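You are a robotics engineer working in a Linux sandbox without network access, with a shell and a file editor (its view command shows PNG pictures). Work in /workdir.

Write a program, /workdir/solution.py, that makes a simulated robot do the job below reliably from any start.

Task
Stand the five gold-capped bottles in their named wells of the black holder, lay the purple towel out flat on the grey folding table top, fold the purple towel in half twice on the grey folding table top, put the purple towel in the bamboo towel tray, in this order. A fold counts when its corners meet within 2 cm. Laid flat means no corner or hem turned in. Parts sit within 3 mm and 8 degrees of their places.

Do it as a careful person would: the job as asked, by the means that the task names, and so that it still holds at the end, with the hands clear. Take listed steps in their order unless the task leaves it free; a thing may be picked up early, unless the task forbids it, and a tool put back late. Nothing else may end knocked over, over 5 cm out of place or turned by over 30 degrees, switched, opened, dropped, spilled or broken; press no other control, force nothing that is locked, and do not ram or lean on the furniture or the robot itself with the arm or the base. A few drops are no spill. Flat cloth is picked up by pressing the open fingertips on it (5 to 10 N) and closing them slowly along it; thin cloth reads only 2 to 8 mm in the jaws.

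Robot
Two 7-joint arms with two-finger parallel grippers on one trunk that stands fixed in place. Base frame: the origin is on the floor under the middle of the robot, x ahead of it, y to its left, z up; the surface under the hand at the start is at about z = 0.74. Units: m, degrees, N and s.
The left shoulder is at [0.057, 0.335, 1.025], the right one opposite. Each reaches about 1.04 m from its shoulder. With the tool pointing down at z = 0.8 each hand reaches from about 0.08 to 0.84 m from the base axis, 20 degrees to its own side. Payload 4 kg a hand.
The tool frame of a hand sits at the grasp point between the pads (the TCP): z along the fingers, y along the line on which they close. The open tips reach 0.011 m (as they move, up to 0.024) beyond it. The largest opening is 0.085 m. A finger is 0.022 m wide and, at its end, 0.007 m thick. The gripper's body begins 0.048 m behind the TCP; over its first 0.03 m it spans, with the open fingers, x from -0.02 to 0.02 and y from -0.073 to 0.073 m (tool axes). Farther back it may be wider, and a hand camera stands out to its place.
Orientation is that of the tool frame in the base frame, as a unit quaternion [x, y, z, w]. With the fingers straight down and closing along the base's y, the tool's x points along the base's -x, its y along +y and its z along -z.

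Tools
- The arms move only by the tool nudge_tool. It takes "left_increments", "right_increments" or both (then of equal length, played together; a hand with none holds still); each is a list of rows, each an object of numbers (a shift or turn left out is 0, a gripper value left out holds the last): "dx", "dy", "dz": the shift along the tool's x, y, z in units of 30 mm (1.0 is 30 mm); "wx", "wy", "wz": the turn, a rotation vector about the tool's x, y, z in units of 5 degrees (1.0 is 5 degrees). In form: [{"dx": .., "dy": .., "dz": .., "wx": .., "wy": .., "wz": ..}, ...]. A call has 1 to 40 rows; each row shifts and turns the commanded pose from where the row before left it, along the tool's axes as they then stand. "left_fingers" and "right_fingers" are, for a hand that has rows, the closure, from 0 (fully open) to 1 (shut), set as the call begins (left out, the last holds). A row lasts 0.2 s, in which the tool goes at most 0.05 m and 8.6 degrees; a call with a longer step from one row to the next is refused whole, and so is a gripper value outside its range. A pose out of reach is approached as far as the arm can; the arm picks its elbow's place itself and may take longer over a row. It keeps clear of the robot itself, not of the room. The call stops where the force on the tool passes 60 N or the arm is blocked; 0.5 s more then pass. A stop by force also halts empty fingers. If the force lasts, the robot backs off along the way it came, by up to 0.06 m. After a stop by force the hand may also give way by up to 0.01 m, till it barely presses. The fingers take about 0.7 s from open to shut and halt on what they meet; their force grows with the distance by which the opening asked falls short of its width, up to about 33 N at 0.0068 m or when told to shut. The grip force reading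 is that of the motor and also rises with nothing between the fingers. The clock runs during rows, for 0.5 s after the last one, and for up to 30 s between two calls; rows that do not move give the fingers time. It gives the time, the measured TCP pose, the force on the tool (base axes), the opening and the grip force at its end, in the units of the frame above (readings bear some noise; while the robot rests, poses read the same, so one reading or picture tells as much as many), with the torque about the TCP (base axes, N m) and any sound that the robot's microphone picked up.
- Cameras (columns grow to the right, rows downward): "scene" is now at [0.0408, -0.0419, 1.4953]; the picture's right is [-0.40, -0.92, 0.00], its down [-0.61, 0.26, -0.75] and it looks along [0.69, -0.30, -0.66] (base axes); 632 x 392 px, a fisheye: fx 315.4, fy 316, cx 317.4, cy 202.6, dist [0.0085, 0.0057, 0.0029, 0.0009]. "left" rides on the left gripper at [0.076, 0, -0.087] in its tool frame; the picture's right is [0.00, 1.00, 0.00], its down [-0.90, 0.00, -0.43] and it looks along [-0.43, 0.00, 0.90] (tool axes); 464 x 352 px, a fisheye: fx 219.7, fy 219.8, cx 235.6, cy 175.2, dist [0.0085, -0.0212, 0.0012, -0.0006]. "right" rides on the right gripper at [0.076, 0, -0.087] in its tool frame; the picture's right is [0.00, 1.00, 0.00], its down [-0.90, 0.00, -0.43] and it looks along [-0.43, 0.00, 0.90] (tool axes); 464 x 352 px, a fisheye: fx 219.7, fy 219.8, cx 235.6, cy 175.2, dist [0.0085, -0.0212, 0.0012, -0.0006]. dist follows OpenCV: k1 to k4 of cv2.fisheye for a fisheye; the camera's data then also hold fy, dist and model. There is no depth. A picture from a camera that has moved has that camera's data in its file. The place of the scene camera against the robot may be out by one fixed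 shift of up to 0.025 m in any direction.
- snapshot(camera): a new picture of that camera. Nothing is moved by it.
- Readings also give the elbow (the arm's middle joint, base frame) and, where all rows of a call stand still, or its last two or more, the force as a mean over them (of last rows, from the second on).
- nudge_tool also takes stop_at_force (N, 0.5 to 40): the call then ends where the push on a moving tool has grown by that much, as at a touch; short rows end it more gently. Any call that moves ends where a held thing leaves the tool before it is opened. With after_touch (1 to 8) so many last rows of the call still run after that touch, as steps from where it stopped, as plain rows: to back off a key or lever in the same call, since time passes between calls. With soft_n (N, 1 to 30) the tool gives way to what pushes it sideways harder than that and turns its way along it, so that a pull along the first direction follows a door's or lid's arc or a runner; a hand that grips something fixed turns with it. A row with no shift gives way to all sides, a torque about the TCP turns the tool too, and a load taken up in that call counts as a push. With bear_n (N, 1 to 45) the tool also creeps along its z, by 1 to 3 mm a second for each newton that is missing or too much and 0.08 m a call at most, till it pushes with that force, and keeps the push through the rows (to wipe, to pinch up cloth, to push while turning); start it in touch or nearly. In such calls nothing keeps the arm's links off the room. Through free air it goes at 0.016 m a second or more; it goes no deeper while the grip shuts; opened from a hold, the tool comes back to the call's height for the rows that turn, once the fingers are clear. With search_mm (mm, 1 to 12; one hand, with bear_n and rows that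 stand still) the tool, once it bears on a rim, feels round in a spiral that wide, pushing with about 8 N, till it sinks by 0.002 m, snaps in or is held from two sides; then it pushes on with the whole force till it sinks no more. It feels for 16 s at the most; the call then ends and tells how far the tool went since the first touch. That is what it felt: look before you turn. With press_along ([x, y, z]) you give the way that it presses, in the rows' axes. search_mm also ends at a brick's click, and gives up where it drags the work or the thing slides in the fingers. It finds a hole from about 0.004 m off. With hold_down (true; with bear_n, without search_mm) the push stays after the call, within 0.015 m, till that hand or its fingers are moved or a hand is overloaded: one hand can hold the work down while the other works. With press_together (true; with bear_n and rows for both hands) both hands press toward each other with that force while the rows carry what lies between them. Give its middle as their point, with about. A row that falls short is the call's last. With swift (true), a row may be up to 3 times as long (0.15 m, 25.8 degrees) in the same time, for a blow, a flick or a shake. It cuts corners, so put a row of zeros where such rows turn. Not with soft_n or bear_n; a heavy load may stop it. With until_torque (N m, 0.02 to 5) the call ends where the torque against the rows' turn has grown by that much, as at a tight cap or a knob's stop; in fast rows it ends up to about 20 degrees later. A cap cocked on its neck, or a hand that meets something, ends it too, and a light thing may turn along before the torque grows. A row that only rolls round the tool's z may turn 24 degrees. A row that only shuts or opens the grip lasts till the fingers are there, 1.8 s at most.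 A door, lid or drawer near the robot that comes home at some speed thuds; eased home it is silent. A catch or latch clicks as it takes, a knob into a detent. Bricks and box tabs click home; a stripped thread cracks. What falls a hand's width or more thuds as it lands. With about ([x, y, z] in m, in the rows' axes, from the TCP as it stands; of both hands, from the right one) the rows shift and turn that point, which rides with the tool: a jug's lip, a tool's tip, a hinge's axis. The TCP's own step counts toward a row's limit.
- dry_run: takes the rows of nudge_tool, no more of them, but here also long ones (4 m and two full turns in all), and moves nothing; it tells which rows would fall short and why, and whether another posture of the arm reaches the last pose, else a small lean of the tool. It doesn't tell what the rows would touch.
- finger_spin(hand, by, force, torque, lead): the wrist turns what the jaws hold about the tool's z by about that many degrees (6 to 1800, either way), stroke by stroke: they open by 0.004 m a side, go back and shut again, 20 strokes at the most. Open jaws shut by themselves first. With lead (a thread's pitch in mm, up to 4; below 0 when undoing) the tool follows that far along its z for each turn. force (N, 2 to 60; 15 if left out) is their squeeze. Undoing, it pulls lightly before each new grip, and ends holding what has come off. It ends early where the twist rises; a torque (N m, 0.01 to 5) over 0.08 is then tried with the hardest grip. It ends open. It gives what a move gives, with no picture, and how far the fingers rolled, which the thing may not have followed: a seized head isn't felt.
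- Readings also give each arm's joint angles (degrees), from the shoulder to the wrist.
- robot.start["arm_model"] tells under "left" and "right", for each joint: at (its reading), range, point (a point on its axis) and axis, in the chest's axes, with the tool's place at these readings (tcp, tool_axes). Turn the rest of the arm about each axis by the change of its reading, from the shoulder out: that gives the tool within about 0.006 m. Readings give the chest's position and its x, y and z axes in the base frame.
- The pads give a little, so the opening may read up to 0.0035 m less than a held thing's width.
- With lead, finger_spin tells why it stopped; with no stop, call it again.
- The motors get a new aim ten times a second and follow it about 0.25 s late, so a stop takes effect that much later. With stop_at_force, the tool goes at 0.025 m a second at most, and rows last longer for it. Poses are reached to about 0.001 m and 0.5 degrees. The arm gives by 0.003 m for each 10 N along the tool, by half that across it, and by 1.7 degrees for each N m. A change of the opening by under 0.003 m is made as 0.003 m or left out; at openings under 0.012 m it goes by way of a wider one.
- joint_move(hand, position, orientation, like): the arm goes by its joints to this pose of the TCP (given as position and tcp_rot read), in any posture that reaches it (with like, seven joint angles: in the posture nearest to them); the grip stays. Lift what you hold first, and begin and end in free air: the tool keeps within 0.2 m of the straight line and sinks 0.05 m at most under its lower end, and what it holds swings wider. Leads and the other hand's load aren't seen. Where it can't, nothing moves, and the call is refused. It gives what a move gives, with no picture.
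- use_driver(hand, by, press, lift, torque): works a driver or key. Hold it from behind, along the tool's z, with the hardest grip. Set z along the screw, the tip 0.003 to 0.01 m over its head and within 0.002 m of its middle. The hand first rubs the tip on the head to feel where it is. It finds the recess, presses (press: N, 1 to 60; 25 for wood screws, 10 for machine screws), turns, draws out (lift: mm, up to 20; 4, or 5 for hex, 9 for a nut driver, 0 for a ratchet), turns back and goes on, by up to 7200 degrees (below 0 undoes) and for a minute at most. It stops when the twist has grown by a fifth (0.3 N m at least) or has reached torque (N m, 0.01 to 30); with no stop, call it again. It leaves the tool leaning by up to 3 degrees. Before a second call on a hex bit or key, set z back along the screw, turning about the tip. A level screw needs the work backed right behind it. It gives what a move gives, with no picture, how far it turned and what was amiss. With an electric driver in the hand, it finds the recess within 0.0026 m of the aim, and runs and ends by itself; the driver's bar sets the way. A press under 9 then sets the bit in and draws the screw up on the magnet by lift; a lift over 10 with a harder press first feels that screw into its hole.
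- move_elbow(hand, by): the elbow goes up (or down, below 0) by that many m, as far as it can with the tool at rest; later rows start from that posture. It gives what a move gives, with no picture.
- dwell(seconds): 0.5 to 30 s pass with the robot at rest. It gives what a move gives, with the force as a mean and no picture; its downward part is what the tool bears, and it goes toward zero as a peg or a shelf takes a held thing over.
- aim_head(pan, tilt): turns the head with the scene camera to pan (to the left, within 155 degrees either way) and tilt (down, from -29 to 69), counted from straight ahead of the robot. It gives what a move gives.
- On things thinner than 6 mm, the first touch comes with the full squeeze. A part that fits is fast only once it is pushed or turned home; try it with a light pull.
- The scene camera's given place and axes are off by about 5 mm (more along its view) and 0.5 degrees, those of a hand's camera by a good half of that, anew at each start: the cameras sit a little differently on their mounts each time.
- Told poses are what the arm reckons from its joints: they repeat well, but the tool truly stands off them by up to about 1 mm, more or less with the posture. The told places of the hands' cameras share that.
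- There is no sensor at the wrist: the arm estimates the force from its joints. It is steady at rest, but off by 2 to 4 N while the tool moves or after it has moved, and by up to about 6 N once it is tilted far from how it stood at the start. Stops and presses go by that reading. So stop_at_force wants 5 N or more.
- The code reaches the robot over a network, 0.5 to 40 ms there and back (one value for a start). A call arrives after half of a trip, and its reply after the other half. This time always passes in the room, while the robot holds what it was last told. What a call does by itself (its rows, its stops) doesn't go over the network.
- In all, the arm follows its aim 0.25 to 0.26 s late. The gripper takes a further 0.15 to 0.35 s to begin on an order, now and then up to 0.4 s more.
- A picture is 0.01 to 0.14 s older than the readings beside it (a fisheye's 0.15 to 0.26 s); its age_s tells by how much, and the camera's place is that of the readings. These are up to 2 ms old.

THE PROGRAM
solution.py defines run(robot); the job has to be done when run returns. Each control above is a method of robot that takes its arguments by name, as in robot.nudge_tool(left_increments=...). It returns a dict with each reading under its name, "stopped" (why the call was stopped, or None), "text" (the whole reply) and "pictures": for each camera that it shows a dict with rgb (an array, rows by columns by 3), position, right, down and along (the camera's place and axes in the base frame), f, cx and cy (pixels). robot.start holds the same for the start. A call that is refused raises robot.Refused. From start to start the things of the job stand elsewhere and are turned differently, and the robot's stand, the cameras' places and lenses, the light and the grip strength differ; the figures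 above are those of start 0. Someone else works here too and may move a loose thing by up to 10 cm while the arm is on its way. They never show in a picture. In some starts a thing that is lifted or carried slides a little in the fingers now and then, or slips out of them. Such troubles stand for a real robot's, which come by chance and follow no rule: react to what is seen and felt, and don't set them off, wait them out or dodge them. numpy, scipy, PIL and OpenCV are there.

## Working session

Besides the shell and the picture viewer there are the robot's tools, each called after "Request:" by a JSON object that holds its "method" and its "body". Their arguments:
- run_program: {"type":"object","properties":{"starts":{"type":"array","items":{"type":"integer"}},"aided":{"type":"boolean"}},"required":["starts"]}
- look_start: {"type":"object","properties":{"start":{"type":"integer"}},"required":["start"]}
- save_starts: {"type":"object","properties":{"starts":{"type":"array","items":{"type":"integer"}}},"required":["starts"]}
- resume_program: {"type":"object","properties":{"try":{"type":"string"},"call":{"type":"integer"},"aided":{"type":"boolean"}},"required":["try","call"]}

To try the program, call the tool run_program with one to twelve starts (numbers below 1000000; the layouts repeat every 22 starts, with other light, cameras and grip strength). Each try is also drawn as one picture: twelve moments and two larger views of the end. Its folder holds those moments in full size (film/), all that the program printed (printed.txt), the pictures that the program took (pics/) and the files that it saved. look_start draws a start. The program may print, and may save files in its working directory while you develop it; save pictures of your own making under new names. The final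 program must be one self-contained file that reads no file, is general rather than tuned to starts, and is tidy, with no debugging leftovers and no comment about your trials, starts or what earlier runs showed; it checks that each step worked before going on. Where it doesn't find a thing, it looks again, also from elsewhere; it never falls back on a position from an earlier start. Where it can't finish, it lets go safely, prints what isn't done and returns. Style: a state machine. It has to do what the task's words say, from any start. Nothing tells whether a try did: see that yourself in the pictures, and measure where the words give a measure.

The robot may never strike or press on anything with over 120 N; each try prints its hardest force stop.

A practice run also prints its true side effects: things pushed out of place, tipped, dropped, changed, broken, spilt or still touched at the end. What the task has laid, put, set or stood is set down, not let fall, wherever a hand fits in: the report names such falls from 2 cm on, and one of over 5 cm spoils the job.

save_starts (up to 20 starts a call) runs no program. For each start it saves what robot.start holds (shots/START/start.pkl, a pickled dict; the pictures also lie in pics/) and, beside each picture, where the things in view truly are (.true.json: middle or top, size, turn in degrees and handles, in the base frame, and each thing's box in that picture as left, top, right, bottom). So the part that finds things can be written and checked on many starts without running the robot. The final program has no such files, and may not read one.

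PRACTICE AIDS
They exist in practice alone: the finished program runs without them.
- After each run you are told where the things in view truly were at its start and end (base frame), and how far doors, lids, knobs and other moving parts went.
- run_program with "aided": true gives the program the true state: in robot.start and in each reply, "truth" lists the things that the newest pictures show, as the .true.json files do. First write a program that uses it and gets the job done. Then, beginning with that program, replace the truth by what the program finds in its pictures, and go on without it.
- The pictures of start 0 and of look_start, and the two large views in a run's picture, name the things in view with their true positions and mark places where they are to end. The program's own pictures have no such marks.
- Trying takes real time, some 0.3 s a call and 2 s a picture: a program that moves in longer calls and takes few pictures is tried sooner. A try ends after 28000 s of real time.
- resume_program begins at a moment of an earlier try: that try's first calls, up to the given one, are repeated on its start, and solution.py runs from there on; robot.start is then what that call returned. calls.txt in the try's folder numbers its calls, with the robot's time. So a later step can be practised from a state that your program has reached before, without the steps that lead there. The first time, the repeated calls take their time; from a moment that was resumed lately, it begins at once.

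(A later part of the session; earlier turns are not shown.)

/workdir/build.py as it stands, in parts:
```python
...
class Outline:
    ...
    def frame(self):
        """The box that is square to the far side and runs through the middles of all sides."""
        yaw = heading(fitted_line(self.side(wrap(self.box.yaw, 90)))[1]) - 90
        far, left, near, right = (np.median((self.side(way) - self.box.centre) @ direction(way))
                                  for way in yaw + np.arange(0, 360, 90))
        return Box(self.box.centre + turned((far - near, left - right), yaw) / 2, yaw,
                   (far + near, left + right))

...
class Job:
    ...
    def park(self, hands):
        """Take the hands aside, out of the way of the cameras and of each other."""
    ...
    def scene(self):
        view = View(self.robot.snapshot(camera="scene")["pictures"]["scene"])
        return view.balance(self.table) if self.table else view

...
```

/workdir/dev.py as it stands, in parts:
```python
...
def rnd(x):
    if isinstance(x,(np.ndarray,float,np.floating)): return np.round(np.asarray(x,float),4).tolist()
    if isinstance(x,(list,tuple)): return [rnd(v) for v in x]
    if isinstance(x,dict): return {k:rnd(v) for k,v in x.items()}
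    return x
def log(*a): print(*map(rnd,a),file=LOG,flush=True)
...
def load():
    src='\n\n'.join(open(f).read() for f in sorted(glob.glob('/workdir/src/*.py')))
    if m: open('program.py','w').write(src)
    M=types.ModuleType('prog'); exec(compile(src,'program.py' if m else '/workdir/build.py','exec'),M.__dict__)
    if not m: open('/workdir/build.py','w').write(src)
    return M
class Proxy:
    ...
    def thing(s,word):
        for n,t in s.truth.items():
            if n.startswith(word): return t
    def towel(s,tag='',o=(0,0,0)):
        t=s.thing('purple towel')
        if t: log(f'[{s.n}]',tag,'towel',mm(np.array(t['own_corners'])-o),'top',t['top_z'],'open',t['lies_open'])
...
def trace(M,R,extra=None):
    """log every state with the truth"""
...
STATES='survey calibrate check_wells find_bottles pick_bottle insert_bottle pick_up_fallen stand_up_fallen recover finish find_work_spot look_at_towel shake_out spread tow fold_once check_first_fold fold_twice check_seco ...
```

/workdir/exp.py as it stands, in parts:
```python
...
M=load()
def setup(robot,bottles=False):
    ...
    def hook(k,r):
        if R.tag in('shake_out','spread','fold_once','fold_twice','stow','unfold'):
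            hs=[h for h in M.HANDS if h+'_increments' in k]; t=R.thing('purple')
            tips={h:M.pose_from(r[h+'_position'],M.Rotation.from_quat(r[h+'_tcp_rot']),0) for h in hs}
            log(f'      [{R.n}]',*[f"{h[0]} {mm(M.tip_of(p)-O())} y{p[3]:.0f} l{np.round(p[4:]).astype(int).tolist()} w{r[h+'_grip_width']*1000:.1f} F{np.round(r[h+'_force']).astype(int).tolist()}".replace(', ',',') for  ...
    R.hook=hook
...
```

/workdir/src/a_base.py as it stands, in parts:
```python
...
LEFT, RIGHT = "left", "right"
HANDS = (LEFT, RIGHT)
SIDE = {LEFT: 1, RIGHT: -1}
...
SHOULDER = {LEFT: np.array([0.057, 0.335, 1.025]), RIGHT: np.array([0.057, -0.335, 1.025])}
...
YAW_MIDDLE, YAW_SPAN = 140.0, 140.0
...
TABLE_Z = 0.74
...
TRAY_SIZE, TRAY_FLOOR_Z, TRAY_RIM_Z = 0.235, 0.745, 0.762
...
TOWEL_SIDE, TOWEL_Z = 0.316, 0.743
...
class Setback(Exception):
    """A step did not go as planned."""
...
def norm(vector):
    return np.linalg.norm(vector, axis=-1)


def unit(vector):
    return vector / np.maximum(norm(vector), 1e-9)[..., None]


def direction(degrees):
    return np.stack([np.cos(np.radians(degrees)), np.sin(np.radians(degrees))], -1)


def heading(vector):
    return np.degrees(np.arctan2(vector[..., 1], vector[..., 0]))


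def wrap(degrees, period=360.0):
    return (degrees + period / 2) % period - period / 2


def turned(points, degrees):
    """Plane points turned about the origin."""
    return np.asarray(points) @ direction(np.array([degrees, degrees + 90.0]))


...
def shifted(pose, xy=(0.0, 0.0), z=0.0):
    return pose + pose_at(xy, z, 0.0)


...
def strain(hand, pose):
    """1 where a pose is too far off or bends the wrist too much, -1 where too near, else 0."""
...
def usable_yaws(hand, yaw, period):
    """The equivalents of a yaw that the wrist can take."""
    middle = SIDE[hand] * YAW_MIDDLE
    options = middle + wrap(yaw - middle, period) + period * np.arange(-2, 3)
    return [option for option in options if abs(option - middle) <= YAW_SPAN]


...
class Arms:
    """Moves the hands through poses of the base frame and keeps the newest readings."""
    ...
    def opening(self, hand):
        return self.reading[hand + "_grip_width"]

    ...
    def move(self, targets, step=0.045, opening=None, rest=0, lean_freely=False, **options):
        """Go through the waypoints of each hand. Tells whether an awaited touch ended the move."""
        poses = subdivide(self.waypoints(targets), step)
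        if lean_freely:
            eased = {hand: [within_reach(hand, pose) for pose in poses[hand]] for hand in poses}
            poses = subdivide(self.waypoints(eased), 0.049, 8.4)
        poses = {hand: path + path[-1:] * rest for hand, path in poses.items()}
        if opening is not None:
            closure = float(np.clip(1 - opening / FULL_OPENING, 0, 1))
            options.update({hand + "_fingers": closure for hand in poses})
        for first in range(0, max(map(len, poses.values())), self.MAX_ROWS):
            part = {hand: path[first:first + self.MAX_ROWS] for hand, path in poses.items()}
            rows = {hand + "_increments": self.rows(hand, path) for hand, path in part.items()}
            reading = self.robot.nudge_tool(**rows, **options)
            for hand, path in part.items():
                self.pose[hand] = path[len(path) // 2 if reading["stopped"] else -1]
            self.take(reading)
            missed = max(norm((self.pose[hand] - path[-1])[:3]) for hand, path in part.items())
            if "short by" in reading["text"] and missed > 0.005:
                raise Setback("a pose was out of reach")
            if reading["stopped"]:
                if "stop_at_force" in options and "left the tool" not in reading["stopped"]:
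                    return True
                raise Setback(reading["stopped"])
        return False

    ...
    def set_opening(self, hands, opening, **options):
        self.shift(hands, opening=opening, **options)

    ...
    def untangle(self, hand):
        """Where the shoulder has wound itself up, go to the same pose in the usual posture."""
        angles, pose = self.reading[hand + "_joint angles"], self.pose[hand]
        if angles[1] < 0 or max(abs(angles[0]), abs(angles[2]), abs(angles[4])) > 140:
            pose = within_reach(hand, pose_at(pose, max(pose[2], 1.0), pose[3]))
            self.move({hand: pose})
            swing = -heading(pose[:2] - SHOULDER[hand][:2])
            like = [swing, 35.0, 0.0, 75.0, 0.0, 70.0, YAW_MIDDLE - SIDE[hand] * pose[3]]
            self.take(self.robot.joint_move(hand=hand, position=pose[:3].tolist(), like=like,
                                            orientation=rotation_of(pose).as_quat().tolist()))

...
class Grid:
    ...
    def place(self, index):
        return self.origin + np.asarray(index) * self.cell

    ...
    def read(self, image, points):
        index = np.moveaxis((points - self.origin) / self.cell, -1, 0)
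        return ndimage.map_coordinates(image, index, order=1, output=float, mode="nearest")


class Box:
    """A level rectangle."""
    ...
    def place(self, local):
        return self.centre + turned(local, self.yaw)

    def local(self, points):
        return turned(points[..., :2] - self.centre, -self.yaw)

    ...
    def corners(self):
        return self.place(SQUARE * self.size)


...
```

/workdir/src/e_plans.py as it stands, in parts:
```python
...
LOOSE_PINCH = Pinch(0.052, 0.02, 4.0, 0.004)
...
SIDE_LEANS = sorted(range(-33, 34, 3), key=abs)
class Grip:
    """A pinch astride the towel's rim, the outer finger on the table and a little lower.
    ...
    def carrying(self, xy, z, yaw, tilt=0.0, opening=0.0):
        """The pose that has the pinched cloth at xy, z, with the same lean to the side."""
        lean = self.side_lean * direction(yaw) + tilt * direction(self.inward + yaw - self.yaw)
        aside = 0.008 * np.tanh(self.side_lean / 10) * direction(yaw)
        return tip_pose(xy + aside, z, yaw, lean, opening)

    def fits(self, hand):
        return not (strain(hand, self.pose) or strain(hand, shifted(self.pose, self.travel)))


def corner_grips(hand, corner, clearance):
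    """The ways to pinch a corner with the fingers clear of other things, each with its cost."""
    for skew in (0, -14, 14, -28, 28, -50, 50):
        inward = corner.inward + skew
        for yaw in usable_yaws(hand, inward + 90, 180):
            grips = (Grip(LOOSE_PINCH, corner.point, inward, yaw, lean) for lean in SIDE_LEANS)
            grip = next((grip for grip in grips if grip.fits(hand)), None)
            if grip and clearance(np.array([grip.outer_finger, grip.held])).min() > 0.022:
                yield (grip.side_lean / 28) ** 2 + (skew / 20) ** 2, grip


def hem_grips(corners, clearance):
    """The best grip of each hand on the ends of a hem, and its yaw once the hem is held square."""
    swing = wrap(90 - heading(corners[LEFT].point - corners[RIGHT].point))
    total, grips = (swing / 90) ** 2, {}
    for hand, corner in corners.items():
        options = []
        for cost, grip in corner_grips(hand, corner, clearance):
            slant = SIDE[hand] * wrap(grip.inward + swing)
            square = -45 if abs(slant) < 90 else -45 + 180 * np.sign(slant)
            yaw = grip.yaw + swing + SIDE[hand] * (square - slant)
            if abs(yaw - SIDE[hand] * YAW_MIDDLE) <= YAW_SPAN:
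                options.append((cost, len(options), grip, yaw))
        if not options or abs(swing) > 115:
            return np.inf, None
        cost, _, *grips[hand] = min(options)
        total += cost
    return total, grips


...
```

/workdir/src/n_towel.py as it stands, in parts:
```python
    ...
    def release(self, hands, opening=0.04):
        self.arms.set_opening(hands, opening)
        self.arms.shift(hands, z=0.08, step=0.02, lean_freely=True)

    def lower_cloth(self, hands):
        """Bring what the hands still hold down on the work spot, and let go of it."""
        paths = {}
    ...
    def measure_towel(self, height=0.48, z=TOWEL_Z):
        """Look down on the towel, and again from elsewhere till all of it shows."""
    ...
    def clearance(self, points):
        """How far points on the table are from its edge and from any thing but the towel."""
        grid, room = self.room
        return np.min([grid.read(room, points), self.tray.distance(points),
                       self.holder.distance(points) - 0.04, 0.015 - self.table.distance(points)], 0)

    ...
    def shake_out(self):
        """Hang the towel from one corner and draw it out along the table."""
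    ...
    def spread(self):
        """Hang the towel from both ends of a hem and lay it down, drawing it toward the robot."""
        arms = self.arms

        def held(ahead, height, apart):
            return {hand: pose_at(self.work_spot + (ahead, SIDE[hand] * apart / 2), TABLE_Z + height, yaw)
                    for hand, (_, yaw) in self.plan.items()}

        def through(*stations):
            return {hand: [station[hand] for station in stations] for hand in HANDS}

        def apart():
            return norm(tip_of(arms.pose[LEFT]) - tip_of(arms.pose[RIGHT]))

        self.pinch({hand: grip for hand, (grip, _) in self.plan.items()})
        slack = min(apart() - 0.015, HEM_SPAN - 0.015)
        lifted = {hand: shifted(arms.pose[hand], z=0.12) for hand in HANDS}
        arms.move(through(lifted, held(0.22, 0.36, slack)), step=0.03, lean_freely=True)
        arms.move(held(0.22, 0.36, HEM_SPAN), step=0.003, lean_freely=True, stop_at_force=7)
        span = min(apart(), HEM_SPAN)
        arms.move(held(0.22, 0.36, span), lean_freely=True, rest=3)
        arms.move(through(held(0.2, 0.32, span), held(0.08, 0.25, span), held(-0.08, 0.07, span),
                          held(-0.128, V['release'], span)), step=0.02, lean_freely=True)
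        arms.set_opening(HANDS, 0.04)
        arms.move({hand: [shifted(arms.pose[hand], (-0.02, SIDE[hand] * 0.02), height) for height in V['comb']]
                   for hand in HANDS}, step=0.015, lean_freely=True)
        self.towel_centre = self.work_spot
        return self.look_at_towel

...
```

```bash
cd /workdir && python - <<'E'
p='src/a_base.py'; s=open(p).read()
s=s.replace('''            swing = -heading(pose[:2] - SHOULDER[hand][:2])
            like = [swing, 35.0, 0.0, 75.0, 0.0, 70.0, YAW_MIDDLE - SIDE[hand] * pose[3]]
''','''            swing = -SIDE[hand] * heading(pose[:2] - SHOULDER[hand][:2])
            like = [swing, 35.0, 0.0, 75.0, 0.0, 70.0, 180.0 - SIDE[hand] * pose[3] - swing]
''')
open(p,'w').write(s)
p='src/z_end.py'; s=open(p).read()
s=s.replace('''                          step=0.02, lean_freely=True)

    def recover''','''                          step=0.02, lean_freely=True)
            arms.untangle(hand)

    def recover''')
open(p,'w').write(s)
p='src/e_plans.py'; s=open(p).read()
s=s.replace('''def corner_grips(hand, corner, clearance):''','''def corner_grips(hand, corner, clearance, pinch=LOOSE_PINCH):''')
s=s.replace('''grips = (Grip(LOOSE_PINCH, corner.point''','''grips = (Grip(pinch, corner.point''')
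s=s.replace('''def hem_grips(corners, clearance):''','''def hem_grips(corners, clearance, pinch=LOOSE_PINCH):''')
s=s.replace('''in corner_grips(hand, corner, clearance):''','''in corner_grips(hand, corner, clearance, pinch):''')
open(p,'w').write(s)
p='src/n_towel.py'; s=open(p).read()
s=s.replace("V['release']","0.04").replace("V['comb']","(0.01, 0.06)")
open(p,'w').write(s)
E
cat > exp2.py <<'E'
"""dev-only: cycles of fold / fold / transfer / unfold with variants, recorded to rec.jsonl"""
from exp import *
import json,itertools
from types import SimpleNamespace as NS
g=M.__dict__; globals().update({k:g[k] for k in 'LEFT RIGHT HANDS SIDE Box Grip Pinch direction heading turned wrap unit norm strain usable_yaws SIDE_LEANS TABLE_Z TOWEL_Z TOWEL_SIDE TRAY_FLOOR_Z TRAY_SIZE YAW_MIDDLE YAW_SPAN Setback shifted pose_at within_reach hem_grips corner_grips'.split()})
def plan_fold(hand,pinch,point,inward,goal_of,h,turn,tilt,drag,apex=.11,outward=None):
    phases=np.linspace(0,np.pi,9)[1:]
    yaws=[y for y in usable_yaws(hand,inward+90,180) if abs(y+turn-SIDE[hand]*YAW_MIDDLE)<=YAW_SPAN]
    for lean,yaw in itertools.product(SIDE_LEANS,sorted(yaws,key=abs,reverse=True)):
        grip=Grip(pinch,point,inward,yaw,lean); goal=goal_of(grip.held); way=goal-grip.held; way=way-drag*unit(way); arc=[]
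        for ph,part in zip(phases,(1-np.cos(phases))/2):
            z=.01+(h+drag/3-.01)*part+apex*np.sin(ph)
            arc.append(grip.carrying(grip.held+way*part,TABLE_Z+z,yaw+turn*part,pinch.tilt+(tilt-pinch.tilt)*part))
        arc.append(grip.carrying(goal,TABLE_Z+h,yaw+turn,tilt))
        if grip.fits(hand) and not any(strain(hand,p) for p in arc): return grip,arc,goal
def plan_drag(hand,v,point,inward,length,tray):
    pinch=v.pinch; e=tray.yaw+90*round((inward+180-tray.yaw)/90)
    yaws=sorted(usable_yaws(hand,inward+90,180),key=lambda y:abs(abs(y)-YAW_MIDDLE))
    for lean,yaw in itertools.product(SIDE_LEANS,yaws):
        grip=Grip(pinch,point,inward,yaw,lean); depth=norm(grip.held-point)
        entry=tray.centre-(TRAY_SIZE/2+.03)*direction(e); end=tray.centre+(length/2-depth+v.ahead)*direction(e)
        d=norm(entry-grip.held)/3; B=np.array([grip.held,grip.held-d*direction(inward),entry-d*direction(e),entry]); t=np.linspace(0,1,11)[:,None]
        P=(1-t)**3*B[0]+3*t*(1-t)**2*B[1]+3*t*t*(1-t)*B[2]+t**3*B[3]
        T=(1-t)**2*(B[1]-B[0])+2*t*(1-t)*(B[2]-B[1])+t*t*(B[3]-B[2])
        base=wrap(e-inward-180)*t[:,0]; turn=base+v.steer*(wrap(heading(T)-inward-180)-base)
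        z=TABLE_Z+np.interp(t[:,0],[0,v.rise,1],[.025,v.run,v.h])
        path=[grip.carrying(p,zz,yaw+a,pinch.tilt) for p,zz,a in zip(P,z,turn)][1:]
        path+=[grip.carrying(end-v.slope*direction(e),TABLE_Z+v.h,yaw+turn[-1],pinch.tilt),grip.carrying(end,TRAY_FLOOR_Z+v.end,yaw+turn[-1],pinch.tilt)]
        ok=all(abs(p[3]-SIDE[hand]*YAW_MIDDLE)<=YAW_SPAN+15 for p in path)
        if ok and grip.fits(hand) and not strain(hand,path[-1]): return abs(lean),hand,grip,path,e
class X(M.Job):
    limit=300
    def T(s): return np.array(s.robot.thing('purple')['own_corners'])
    def rec(s,kind,**k):
        k.update(kind=kind,n=s.robot.n,t=s.robot.last['t'],T=s.T(),order=getattr(s,'order',None),start=START)
        open('rec.jsonl','a').write(json.dumps(rnd(k),default=lambda o:o.__dict__ if hasattr(o,'__dict__') else o.tolist())+'\n')
    def pick(s,what):
        s.count=getattr(s,'count',{}); k=s.count[what]=s.count.get(what,-1)+1
        names=list(s.VARS[what]); name=names[(s.index*s.stride+k)%len(names)]
        v=NS(name=name,**{**s.BASE[what],**s.VARS[what][name]}); log('   variant',what,name); return v
    def look_at_towel(s):
        if s.robot.last['t']>s.limit: return None
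        r=super().look_at_towel(); s.rec('look',cover=s.towel.cover,next=r.__name__); return r
    def plan_first_fold(s,corners):
        ahead=wrap(s.towel.box.yaw,90); local=Box(corners.mean(0),ahead,0).local(corners)
        if abs(ahead)>15 or s.clearance(corners).min()<.03: return None
        v=s.v1=s.pick('f1'); plan={}; s.flat=np.array([corners[np.argmax(local@w)] for w in((1,1),(-1,1),(-1,-1),(1,-1))])
        ex=direction(ahead); left=direction(ahead+90)
        for hand in HANDS:
            side=SIDE[hand]; near,far=(corners[np.argmax(local@(way,side))] for way in(-1,1)); ey=-side*left
            goal=lambda held: far+(v.dx-(held-near)@ex)*ex+((held-near)@ey-v.stretch)*ey+v.shift*left
            plan[hand]=plan_fold(hand,v.pinch,near+v.b*ey+v.a*ex,ahead-side*v.theta,goal,v.h,side*v.turn,v.tilt,v.drag,v.apex)
        return plan if all(plan.values()) else None
    def fold_once(s):
        v=s.v1; ahead=wrap(s.towel.box.yaw,90); s.last_cover=None
        c=s.T()[:,:2]; c=c-c.mean(0); s.order=[int(np.argmax(c@w)) for w in((1,1),(-1,1),(-1,-1),(1,-1))]
        s.rec('f1a',v=v.name,flat=s.flat,ahead=ahead,goal=[p[2] for p in s.plan.values()],lean=[p[0].side_lean for p in s.plan.values()])
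        s.pinch({h:p[0] for h,p in s.plan.items()})
        s.arms.move({h:p[1] for h,p in s.plan.items()},step=v.step,rest=2)
        s.rec('f1held',w=[s.arms.opening(h) for h in HANDS])
        if s.film: s.scene()
        s.arms.set_opening(HANDS,v.open); s.rec('f1open')
        s.arms.move({h:[shifted(s.arms.pose[h],turned((f,SIDE[h]*o),ahead),u) for f,o,u in v.comb] for h in HANDS},step=v.combstep,lean_freely=True)
        s.towel_centre=s.towel_centre+TOWEL_SIDE/4*direction(ahead)
        return s.check_first_fold
    def check_first_fold(s):
        s.measure_towel(.33,TOWEL_Z+.005); b=s.towel.frame(); s.rec('f1',v=s.v1.name,box=[b.centre,b.yaw,b.size])
        P=s.T()[s.order][:,:2]; s.folds=1
        return s.fold_twice if max(norm(P[0]-P[1]),norm(P[2]-P[3]))<s.go_on else s.unfold
    def fold_twice(s):
        v=s.v2=s.pick('f2'); box=s.towel.frame(); p=v.pinch
        point=box.place(box.size*(.5,.5)-(v.from_far,0)); depth=p.inset+(p.opening-p.thickness)/2
        right=box.place(box.size*(.5,-.5)-(v.from_far,0)); L=TOWEL_SIDE+.008
        goal=lambda held: point+turned((v.dx,-(TOWEL_SIDE-depth+v.dy)),box.yaw)
        for tilt in v.tilts:
            plan=plan_fold(RIGHT,p,point,box.yaw-90,goal,v.h,0,tilt,v.drag,v.apex)
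            if plan: break
        if not plan: raise Setback('out of reach')
        s.rec('f2a',v=v.name,point=point,goal=plan[2],yaw=box.yaw,lean=plan[0].side_lean,tilt=tilt)
        s.park([LEFT]); s.pinch({RIGHT:plan[0]}); s.arms.move({RIGHT:plan[1]},step=.02,rest=2); s.rec('f2held',w=s.arms.opening(RIGHT))
        s.arms.set_opening([RIGHT],v.open)
        s.arms.move({RIGHT:[shifted(s.arms.pose[RIGHT],f*direction(box.yaw-90),u) for f,u in v.comb]},step=.008,lean_freely=True)
        s.towel_centre=box.place((0,-TOWEL_SIDE/4)); return s.check_second_fold
    def check_second_fold(s):
        s.measure_towel(.25,TOWEL_Z+.01); b=s.towel.frame(); s.rec('f2',v=s.v2.name,box=[b.centre,b.yaw,b.size]); s.folds=2
        return s.stow if .14<b.size.min() and b.size.max()<.21 else s.unfold
    def stow(s):
        v=s.v3=s.pick('tr'); box=s.towel.frame()
        plans=[plan_drag(h,v,box.place((v.x,box.size[1]/2)),box.yaw-90,box.size[1],s.tray) for h in HANDS]
        plans=[p for p in plans if p]
        if not plans: log('NO PLAN for drag'); return s.unfold
        lean,hand,grip,path,e=min(plans,key=lambda p:p[0])
        s.rec('tra',v=v.name,hand=hand,lean=lean,tray=[s.tray.centre,s.tray.yaw],true_tray=s.robot.thing('bamboo'))
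        s.park(set(HANDS)-{hand}); s.pinch({hand:grip}); s.rec('trheld',w=s.arms.opening(hand))
        s.arms.move({hand:path[:-2]},step=v.step,lean_freely=True); s.rec('trentry')
        if s.film: s.scene()
        s.arms.move({hand:path[-2:]},step=v.step,lean_freely=True,rest=2); s.rec('trend')
        s.arms.set_opening([hand],v.open)
        s.arms.move({hand:[shifted(s.arms.pose[hand],f*direction(e),u) for f,u in v.comb]},step=.01,lean_freely=True)
        s.towel_centre=s.tray.centre; return s.check_tray
    def check_tray(s):
        s.measure_towel(.25,TRAY_FLOOR_Z+.013); b=s.towel.frame(); s.rec('tr',v=s.v3.name,box=[b.centre,b.yaw,b.size],true_tray=s.robot.thing('bamboo'))
        return s.unfold
    def unfold(s):
        if s.robot.last['t']>s.limit: return None
        v=s.pick('un'); box=s.towel.frame(); s.rec('una',v=v.name,folds=s.folds); s.last_cover=None; s.idle_spreads=0
        free=lambda pts: np.ones(len(pts))
        C=lambda side: NS(point=box.place(box.size*(.5,side/2)-(v.back,side*v.back)),inward=box.yaw-side*135,doubt=0)
        if s.folds==1:
            cost,s.plan=hem_grips({h:C(SIDE[h]) for h in HANDS},free,v.pinch)
            return s.spread if s.plan else s.look_at_towel
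        old=g['corner_grips']; g['corner_grips']=lambda h,c,cl: old(h,c,free,v.pinch); s.towel.corners=[C(-1)]
        try: return s.shake_out()
        finally: g['corner_grips']=old
def go(robot,starts,BASE,VARS,limit,film=False,stride=1,go_on=.04):
    R,extra=setup(robot); STATES.append('unfold'); M.Job=X; M.MAX_VISITS=60
    X.check_wells=lambda s: s.find_work_spot
    X.BASE,X.VARS,X.limit,X.index,X.film,X.stride,X.go_on=BASE,VARS,limit,starts.index(START) if START in starts else 0,film,stride,go_on
    trace(M,R,extra); M.run(R)
E
cat > solution.py <<'E'
import sys
sys.path.insert(0,'/workdir')
from exp2 import *
P=Pinch
flat=[(.04,.025,0),(.05,.03,.04)]
BASE=dict(f1=dict(pinch=P(.042,.015,4,.004),theta=45,a=0,b=0,turn=90,tilt=0,h=.02,drag=0,apex=.11,dx=-.008,stretch=.008,shift=-.01,open=.04,comb=[(.03,.015,.04)],step=.02,combstep=.012),
 f2=dict(pinch=P(.045,.019,8,.008),from_far=.07,dx=-.002,dy=-.003,tilts=(0,),h=.035,open=.03,comb=[(.06,.012)],drag=0,apex=.11),
 tr=dict(pinch=P(.07,.03,8,.014),x=0,ahead=.006,steer=1,h=.055,run=.04,rise=.3,slope=.07,end=.02,step=.015,open=.07,comb=[(0,.06)]),
 un=dict(pinch=P(.03,.032,0,.004),back=.0))
VARS=dict(f1=dict(
  flatcomb=dict(open=.022,comb=flat),
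  drag=dict(open=.022,comb=flat,drag=.04,h=.022),
  high=dict(h=.045,dx=-.02,drag=.03,comb=[(.03,.02,.01),(.03,.02,.04)]),
  small=dict(pinch=P(.03,.01,4,.004),open=.022,comb=flat,drag=.04,h=.022,stretch=.004),
  side75=dict(pinch=P(.036,.013,4,.004),theta=75,a=.004,turn=130,open=.022,comb=[(.015,.04,0),(.02,.05,.04)],drag=.03,stretch=.004),
  straight=dict(pinch=P(.036,.013,4,.004),theta=0,b=.05,turn=0,h=.025,open=.025,comb=[(.05,0,.005),(.06,0,.04)],drag=.03,stretch=0)),
 f2=dict(base={},drag=dict(drag=.035),base2={},drag2=dict(drag=.035)),
 tr=dict(base={},nosteer=dict(steer=0),small=dict(pinch=P(.056,.022,8,.012),open=.06),high=dict(h=.085,run=.085,slope=.09,steer=.5)),
 un=dict(n30={},n40=dict(pinch=P(.04,.038,0,.004)),n22=dict(pinch=P(.022,.028,0,.004)),n30b={},n40b=dict(pinch=P(.04,.038,0,.004))))
def run(robot):
    go(robot,[243,264,266,267,268,270,272,275,277,280,283,285],BASE,VARS,limit=250,film=True)
E
python -c "import solution"; python -c "print([s%22 for s in [243,264,266,267,268,270,272,275,277,280,283,285]])"
cat > tools/fake.py <<'E'
"""kinematic stand-in for the robot, to catch plain errors offline"""
import sys,pickle,glob,numpy as np
sys.path.insert(0,'/workdir')
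from scipy.spatial.transform import Rotation as Ro
class Fake:
    class Refused(Exception): pass
    def __init__(s,run):
        s.files=sorted(glob.glob(f'/workdir/runs/{run}/p*.pkl')); d=pickle.load(open(s.files[0],'rb')); s.r=dict(d['r']); s.r['truth']=d['truth']; s.r['text']=''; s.start=dict(s.r); s.k=0
    def reply(s): s.r['stopped']=None; return dict(s.r)
    def nudge_tool(s,**k):
        for h in('left','right'):
            rows=k.get(h+'_increments')
            if rows is None: continue
            assert 1<=len(rows)<=40
            p=np.array(s.r[h+'_position']); R=Ro.from_quat(s.r[h+'_tcp_rot'])
            for w in rows:
                d=np.array([w['dx'],w['dy'],w['dz']])*.03; t=np.array([w['wx'],w['wy'],w['wz']])*5
                assert np.linalg.norm(d)<=.05 and np.linalg.norm(t)<=8.6,(d,t)
                p=p+R.apply(d); R=R*Ro.from_rotvec(t,degrees=True)
            s.r[h+'_position']=p.tolist(); s.r[h+'_tcp_rot']=R.as_quat().tolist()
            if h+'_fingers' in k: s.r[h+'_grip_width']=max(.004,.0853*(1-k[h+'_fingers']))
        s.r['t']+=.2*len(k.get('left_increments') or k.get('right_increments'))+.5
        return s.reply()
    def dry_run(s,**k): return {}
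    def aim_head(s,**k): return s.reply()
    def joint_move(s,**k): return s.reply()
    def snapshot(s,camera):
        import inspect
        names=[f.function for f in inspect.stack()]
        c=[f for f in s.files if f.endswith(camera+'.pkl') and any('_'+n+'_'+camera in f for n in names)] or [f for f in s.files if f.endswith(camera+'.pkl')]
        if 'calibrate' in names: f=c[s.k%len(c)]; s.k+=1
        else: f=c[-1]
        d=pickle.load(open(f,'rb')); s.r['truth']=d['truth']
        return {'pictures':{camera:d['pic']},'truth':d['truth']}
if __name__=='__main__':
    import os,tempfile; os.chdir(tempfile.mkdtemp()); import solution; solution.run(Fake(sys.argv[1]))
E
sed -i 's/limit=250/limit=int(os.environ.get("LIMIT",250))/' solution.py; LIMIT=900 timeout 500 python tools/fake.py 028_start245 2>&1 | grep -v '^      \[' | cut -c1-150 | grep -v 'towel \[\|seen' | tail -90
```

```text
[1, 0, 2, 3, 4, 6, 8, 11, 13, 16, 19, 21]
[19 t=35 real=5] > fold_once 
[31 t=57 real=5] > check_first_fold 
[34 t=63 real=5] > fold_twice 
   variant f2 base
[46 t=87 real=5] > check_second_fold 
[51 t=97 real=5] > stow 
   variant tr base
[67 t=129 real=5] > check_tray 
[70 t=137 real=6] > unfold 
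   variant un n30
[70 t=137 real=6] > shake_out 
[83 t=169 real=6] > look_at_towel 
   variant f1 drag
[86 t=177 real=6] > fold_once 
[98 t=199 real=7] > check_first_fold 
[101 t=206 real=7] > fold_twice 
   variant f2 drag
[113 t=230 real=7] > check_second_fold 
[118 t=240 real=7] > stow 
   variant tr nosteer
[134 t=269 real=8] > check_tray 
[137 t=277 real=8] > unfold 
   variant un n40
[137 t=277 real=8] > shake_out 
[150 t=310 real=8] > look_at_towel 
   variant f1 high
[153 t=318 real=9] > fold_once 
[165 t=339 real=9] > check_first_fold 
[168 t=345 real=9] > fold_twice 
   variant f2 base2
[180 t=369 real=9] > check_second_fold 
[185 t=379 real=10] > stow 
   variant tr small
[201 t=411 real=10] > check_tray 
[204 t=420 real=10] > unfold 
   variant un n22
[204 t=420 real=10] > shake_out 
[215 t=450 real=10] > look_at_towel 
   variant f1 small
[218 t=458 real=11] > fold_once 
[230 t=480 real=11] > check_first_fold 
[233 t=487 real=11] > fold_twice 
   variant f2 drag2
[245 t=511 real=11] > check_second_fold 
[250 t=521 real=11] > stow 
   variant tr high
[266 t=551 real=12] > check_tray 
[269 t=559 real=12] > unfold 
   variant un n30b
[269 t=559 real=12] > shake_out 
[282 t=591 real=12] > look_at_towel 
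   variant f1 side75
[285 t=599 real=13] > fold_once 
[297 t=623 real=13] > check_first_fold 
[300 t=629 real=13] > fold_twice 
   variant f2 base
[312 t=653 real=13] > check_second_fold 
[317 t=663 real=13] > stow 
   variant tr base
[333 t=695 real=13] > check_tray 
[336 t=703 real=14] > unfold 
   variant un n40b
[336 t=703 real=14] > shake_out 
[349 t=735 real=14] > look_at_towel 
   variant f1 straight
[352 t=743 real=14] > fold_once 
[364 t=765 real=14] > check_first_fold 
[367 t=774 real=14] > fold_twice 
   variant f2 drag
[379 t=798 real=14] > check_second_fold 
[384 t=808 real=15] > stow 
   variant tr nosteer
[400 t=837 real=15] > check_tray 
[403 t=846 real=15] > unfold 
   variant un n30
[403 t=846 real=15] > shake_out 
[416 t=878 real=15] > look_at_towel 
   variant f1 flatcomb
[419 t=886 real=16] > fold_once 
[431 t=908 real=16] > check_first_fold 
[434 t=914 real=16] > fold_twice 
   variant f2 base2
[446 t=939 real=16] > check_second_fold 
[451 t=948 real=16] > stow 
   variant tr small
[467 t=981 real=16] > check_tray 
[470 t=989 real=17] > unfold 
[470 t=989 real=17] > finish 
PRINT Not done: bottles in their wells; first fold; second fold; towel in the tray
Not done: bottles in their wells; first fold; second fold; towel in the tray
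```

```bash
cd /workdir && sed -i 's/"LIMIT",250/"LIMIT",480/' solution.py
```

```text
(no output)
```

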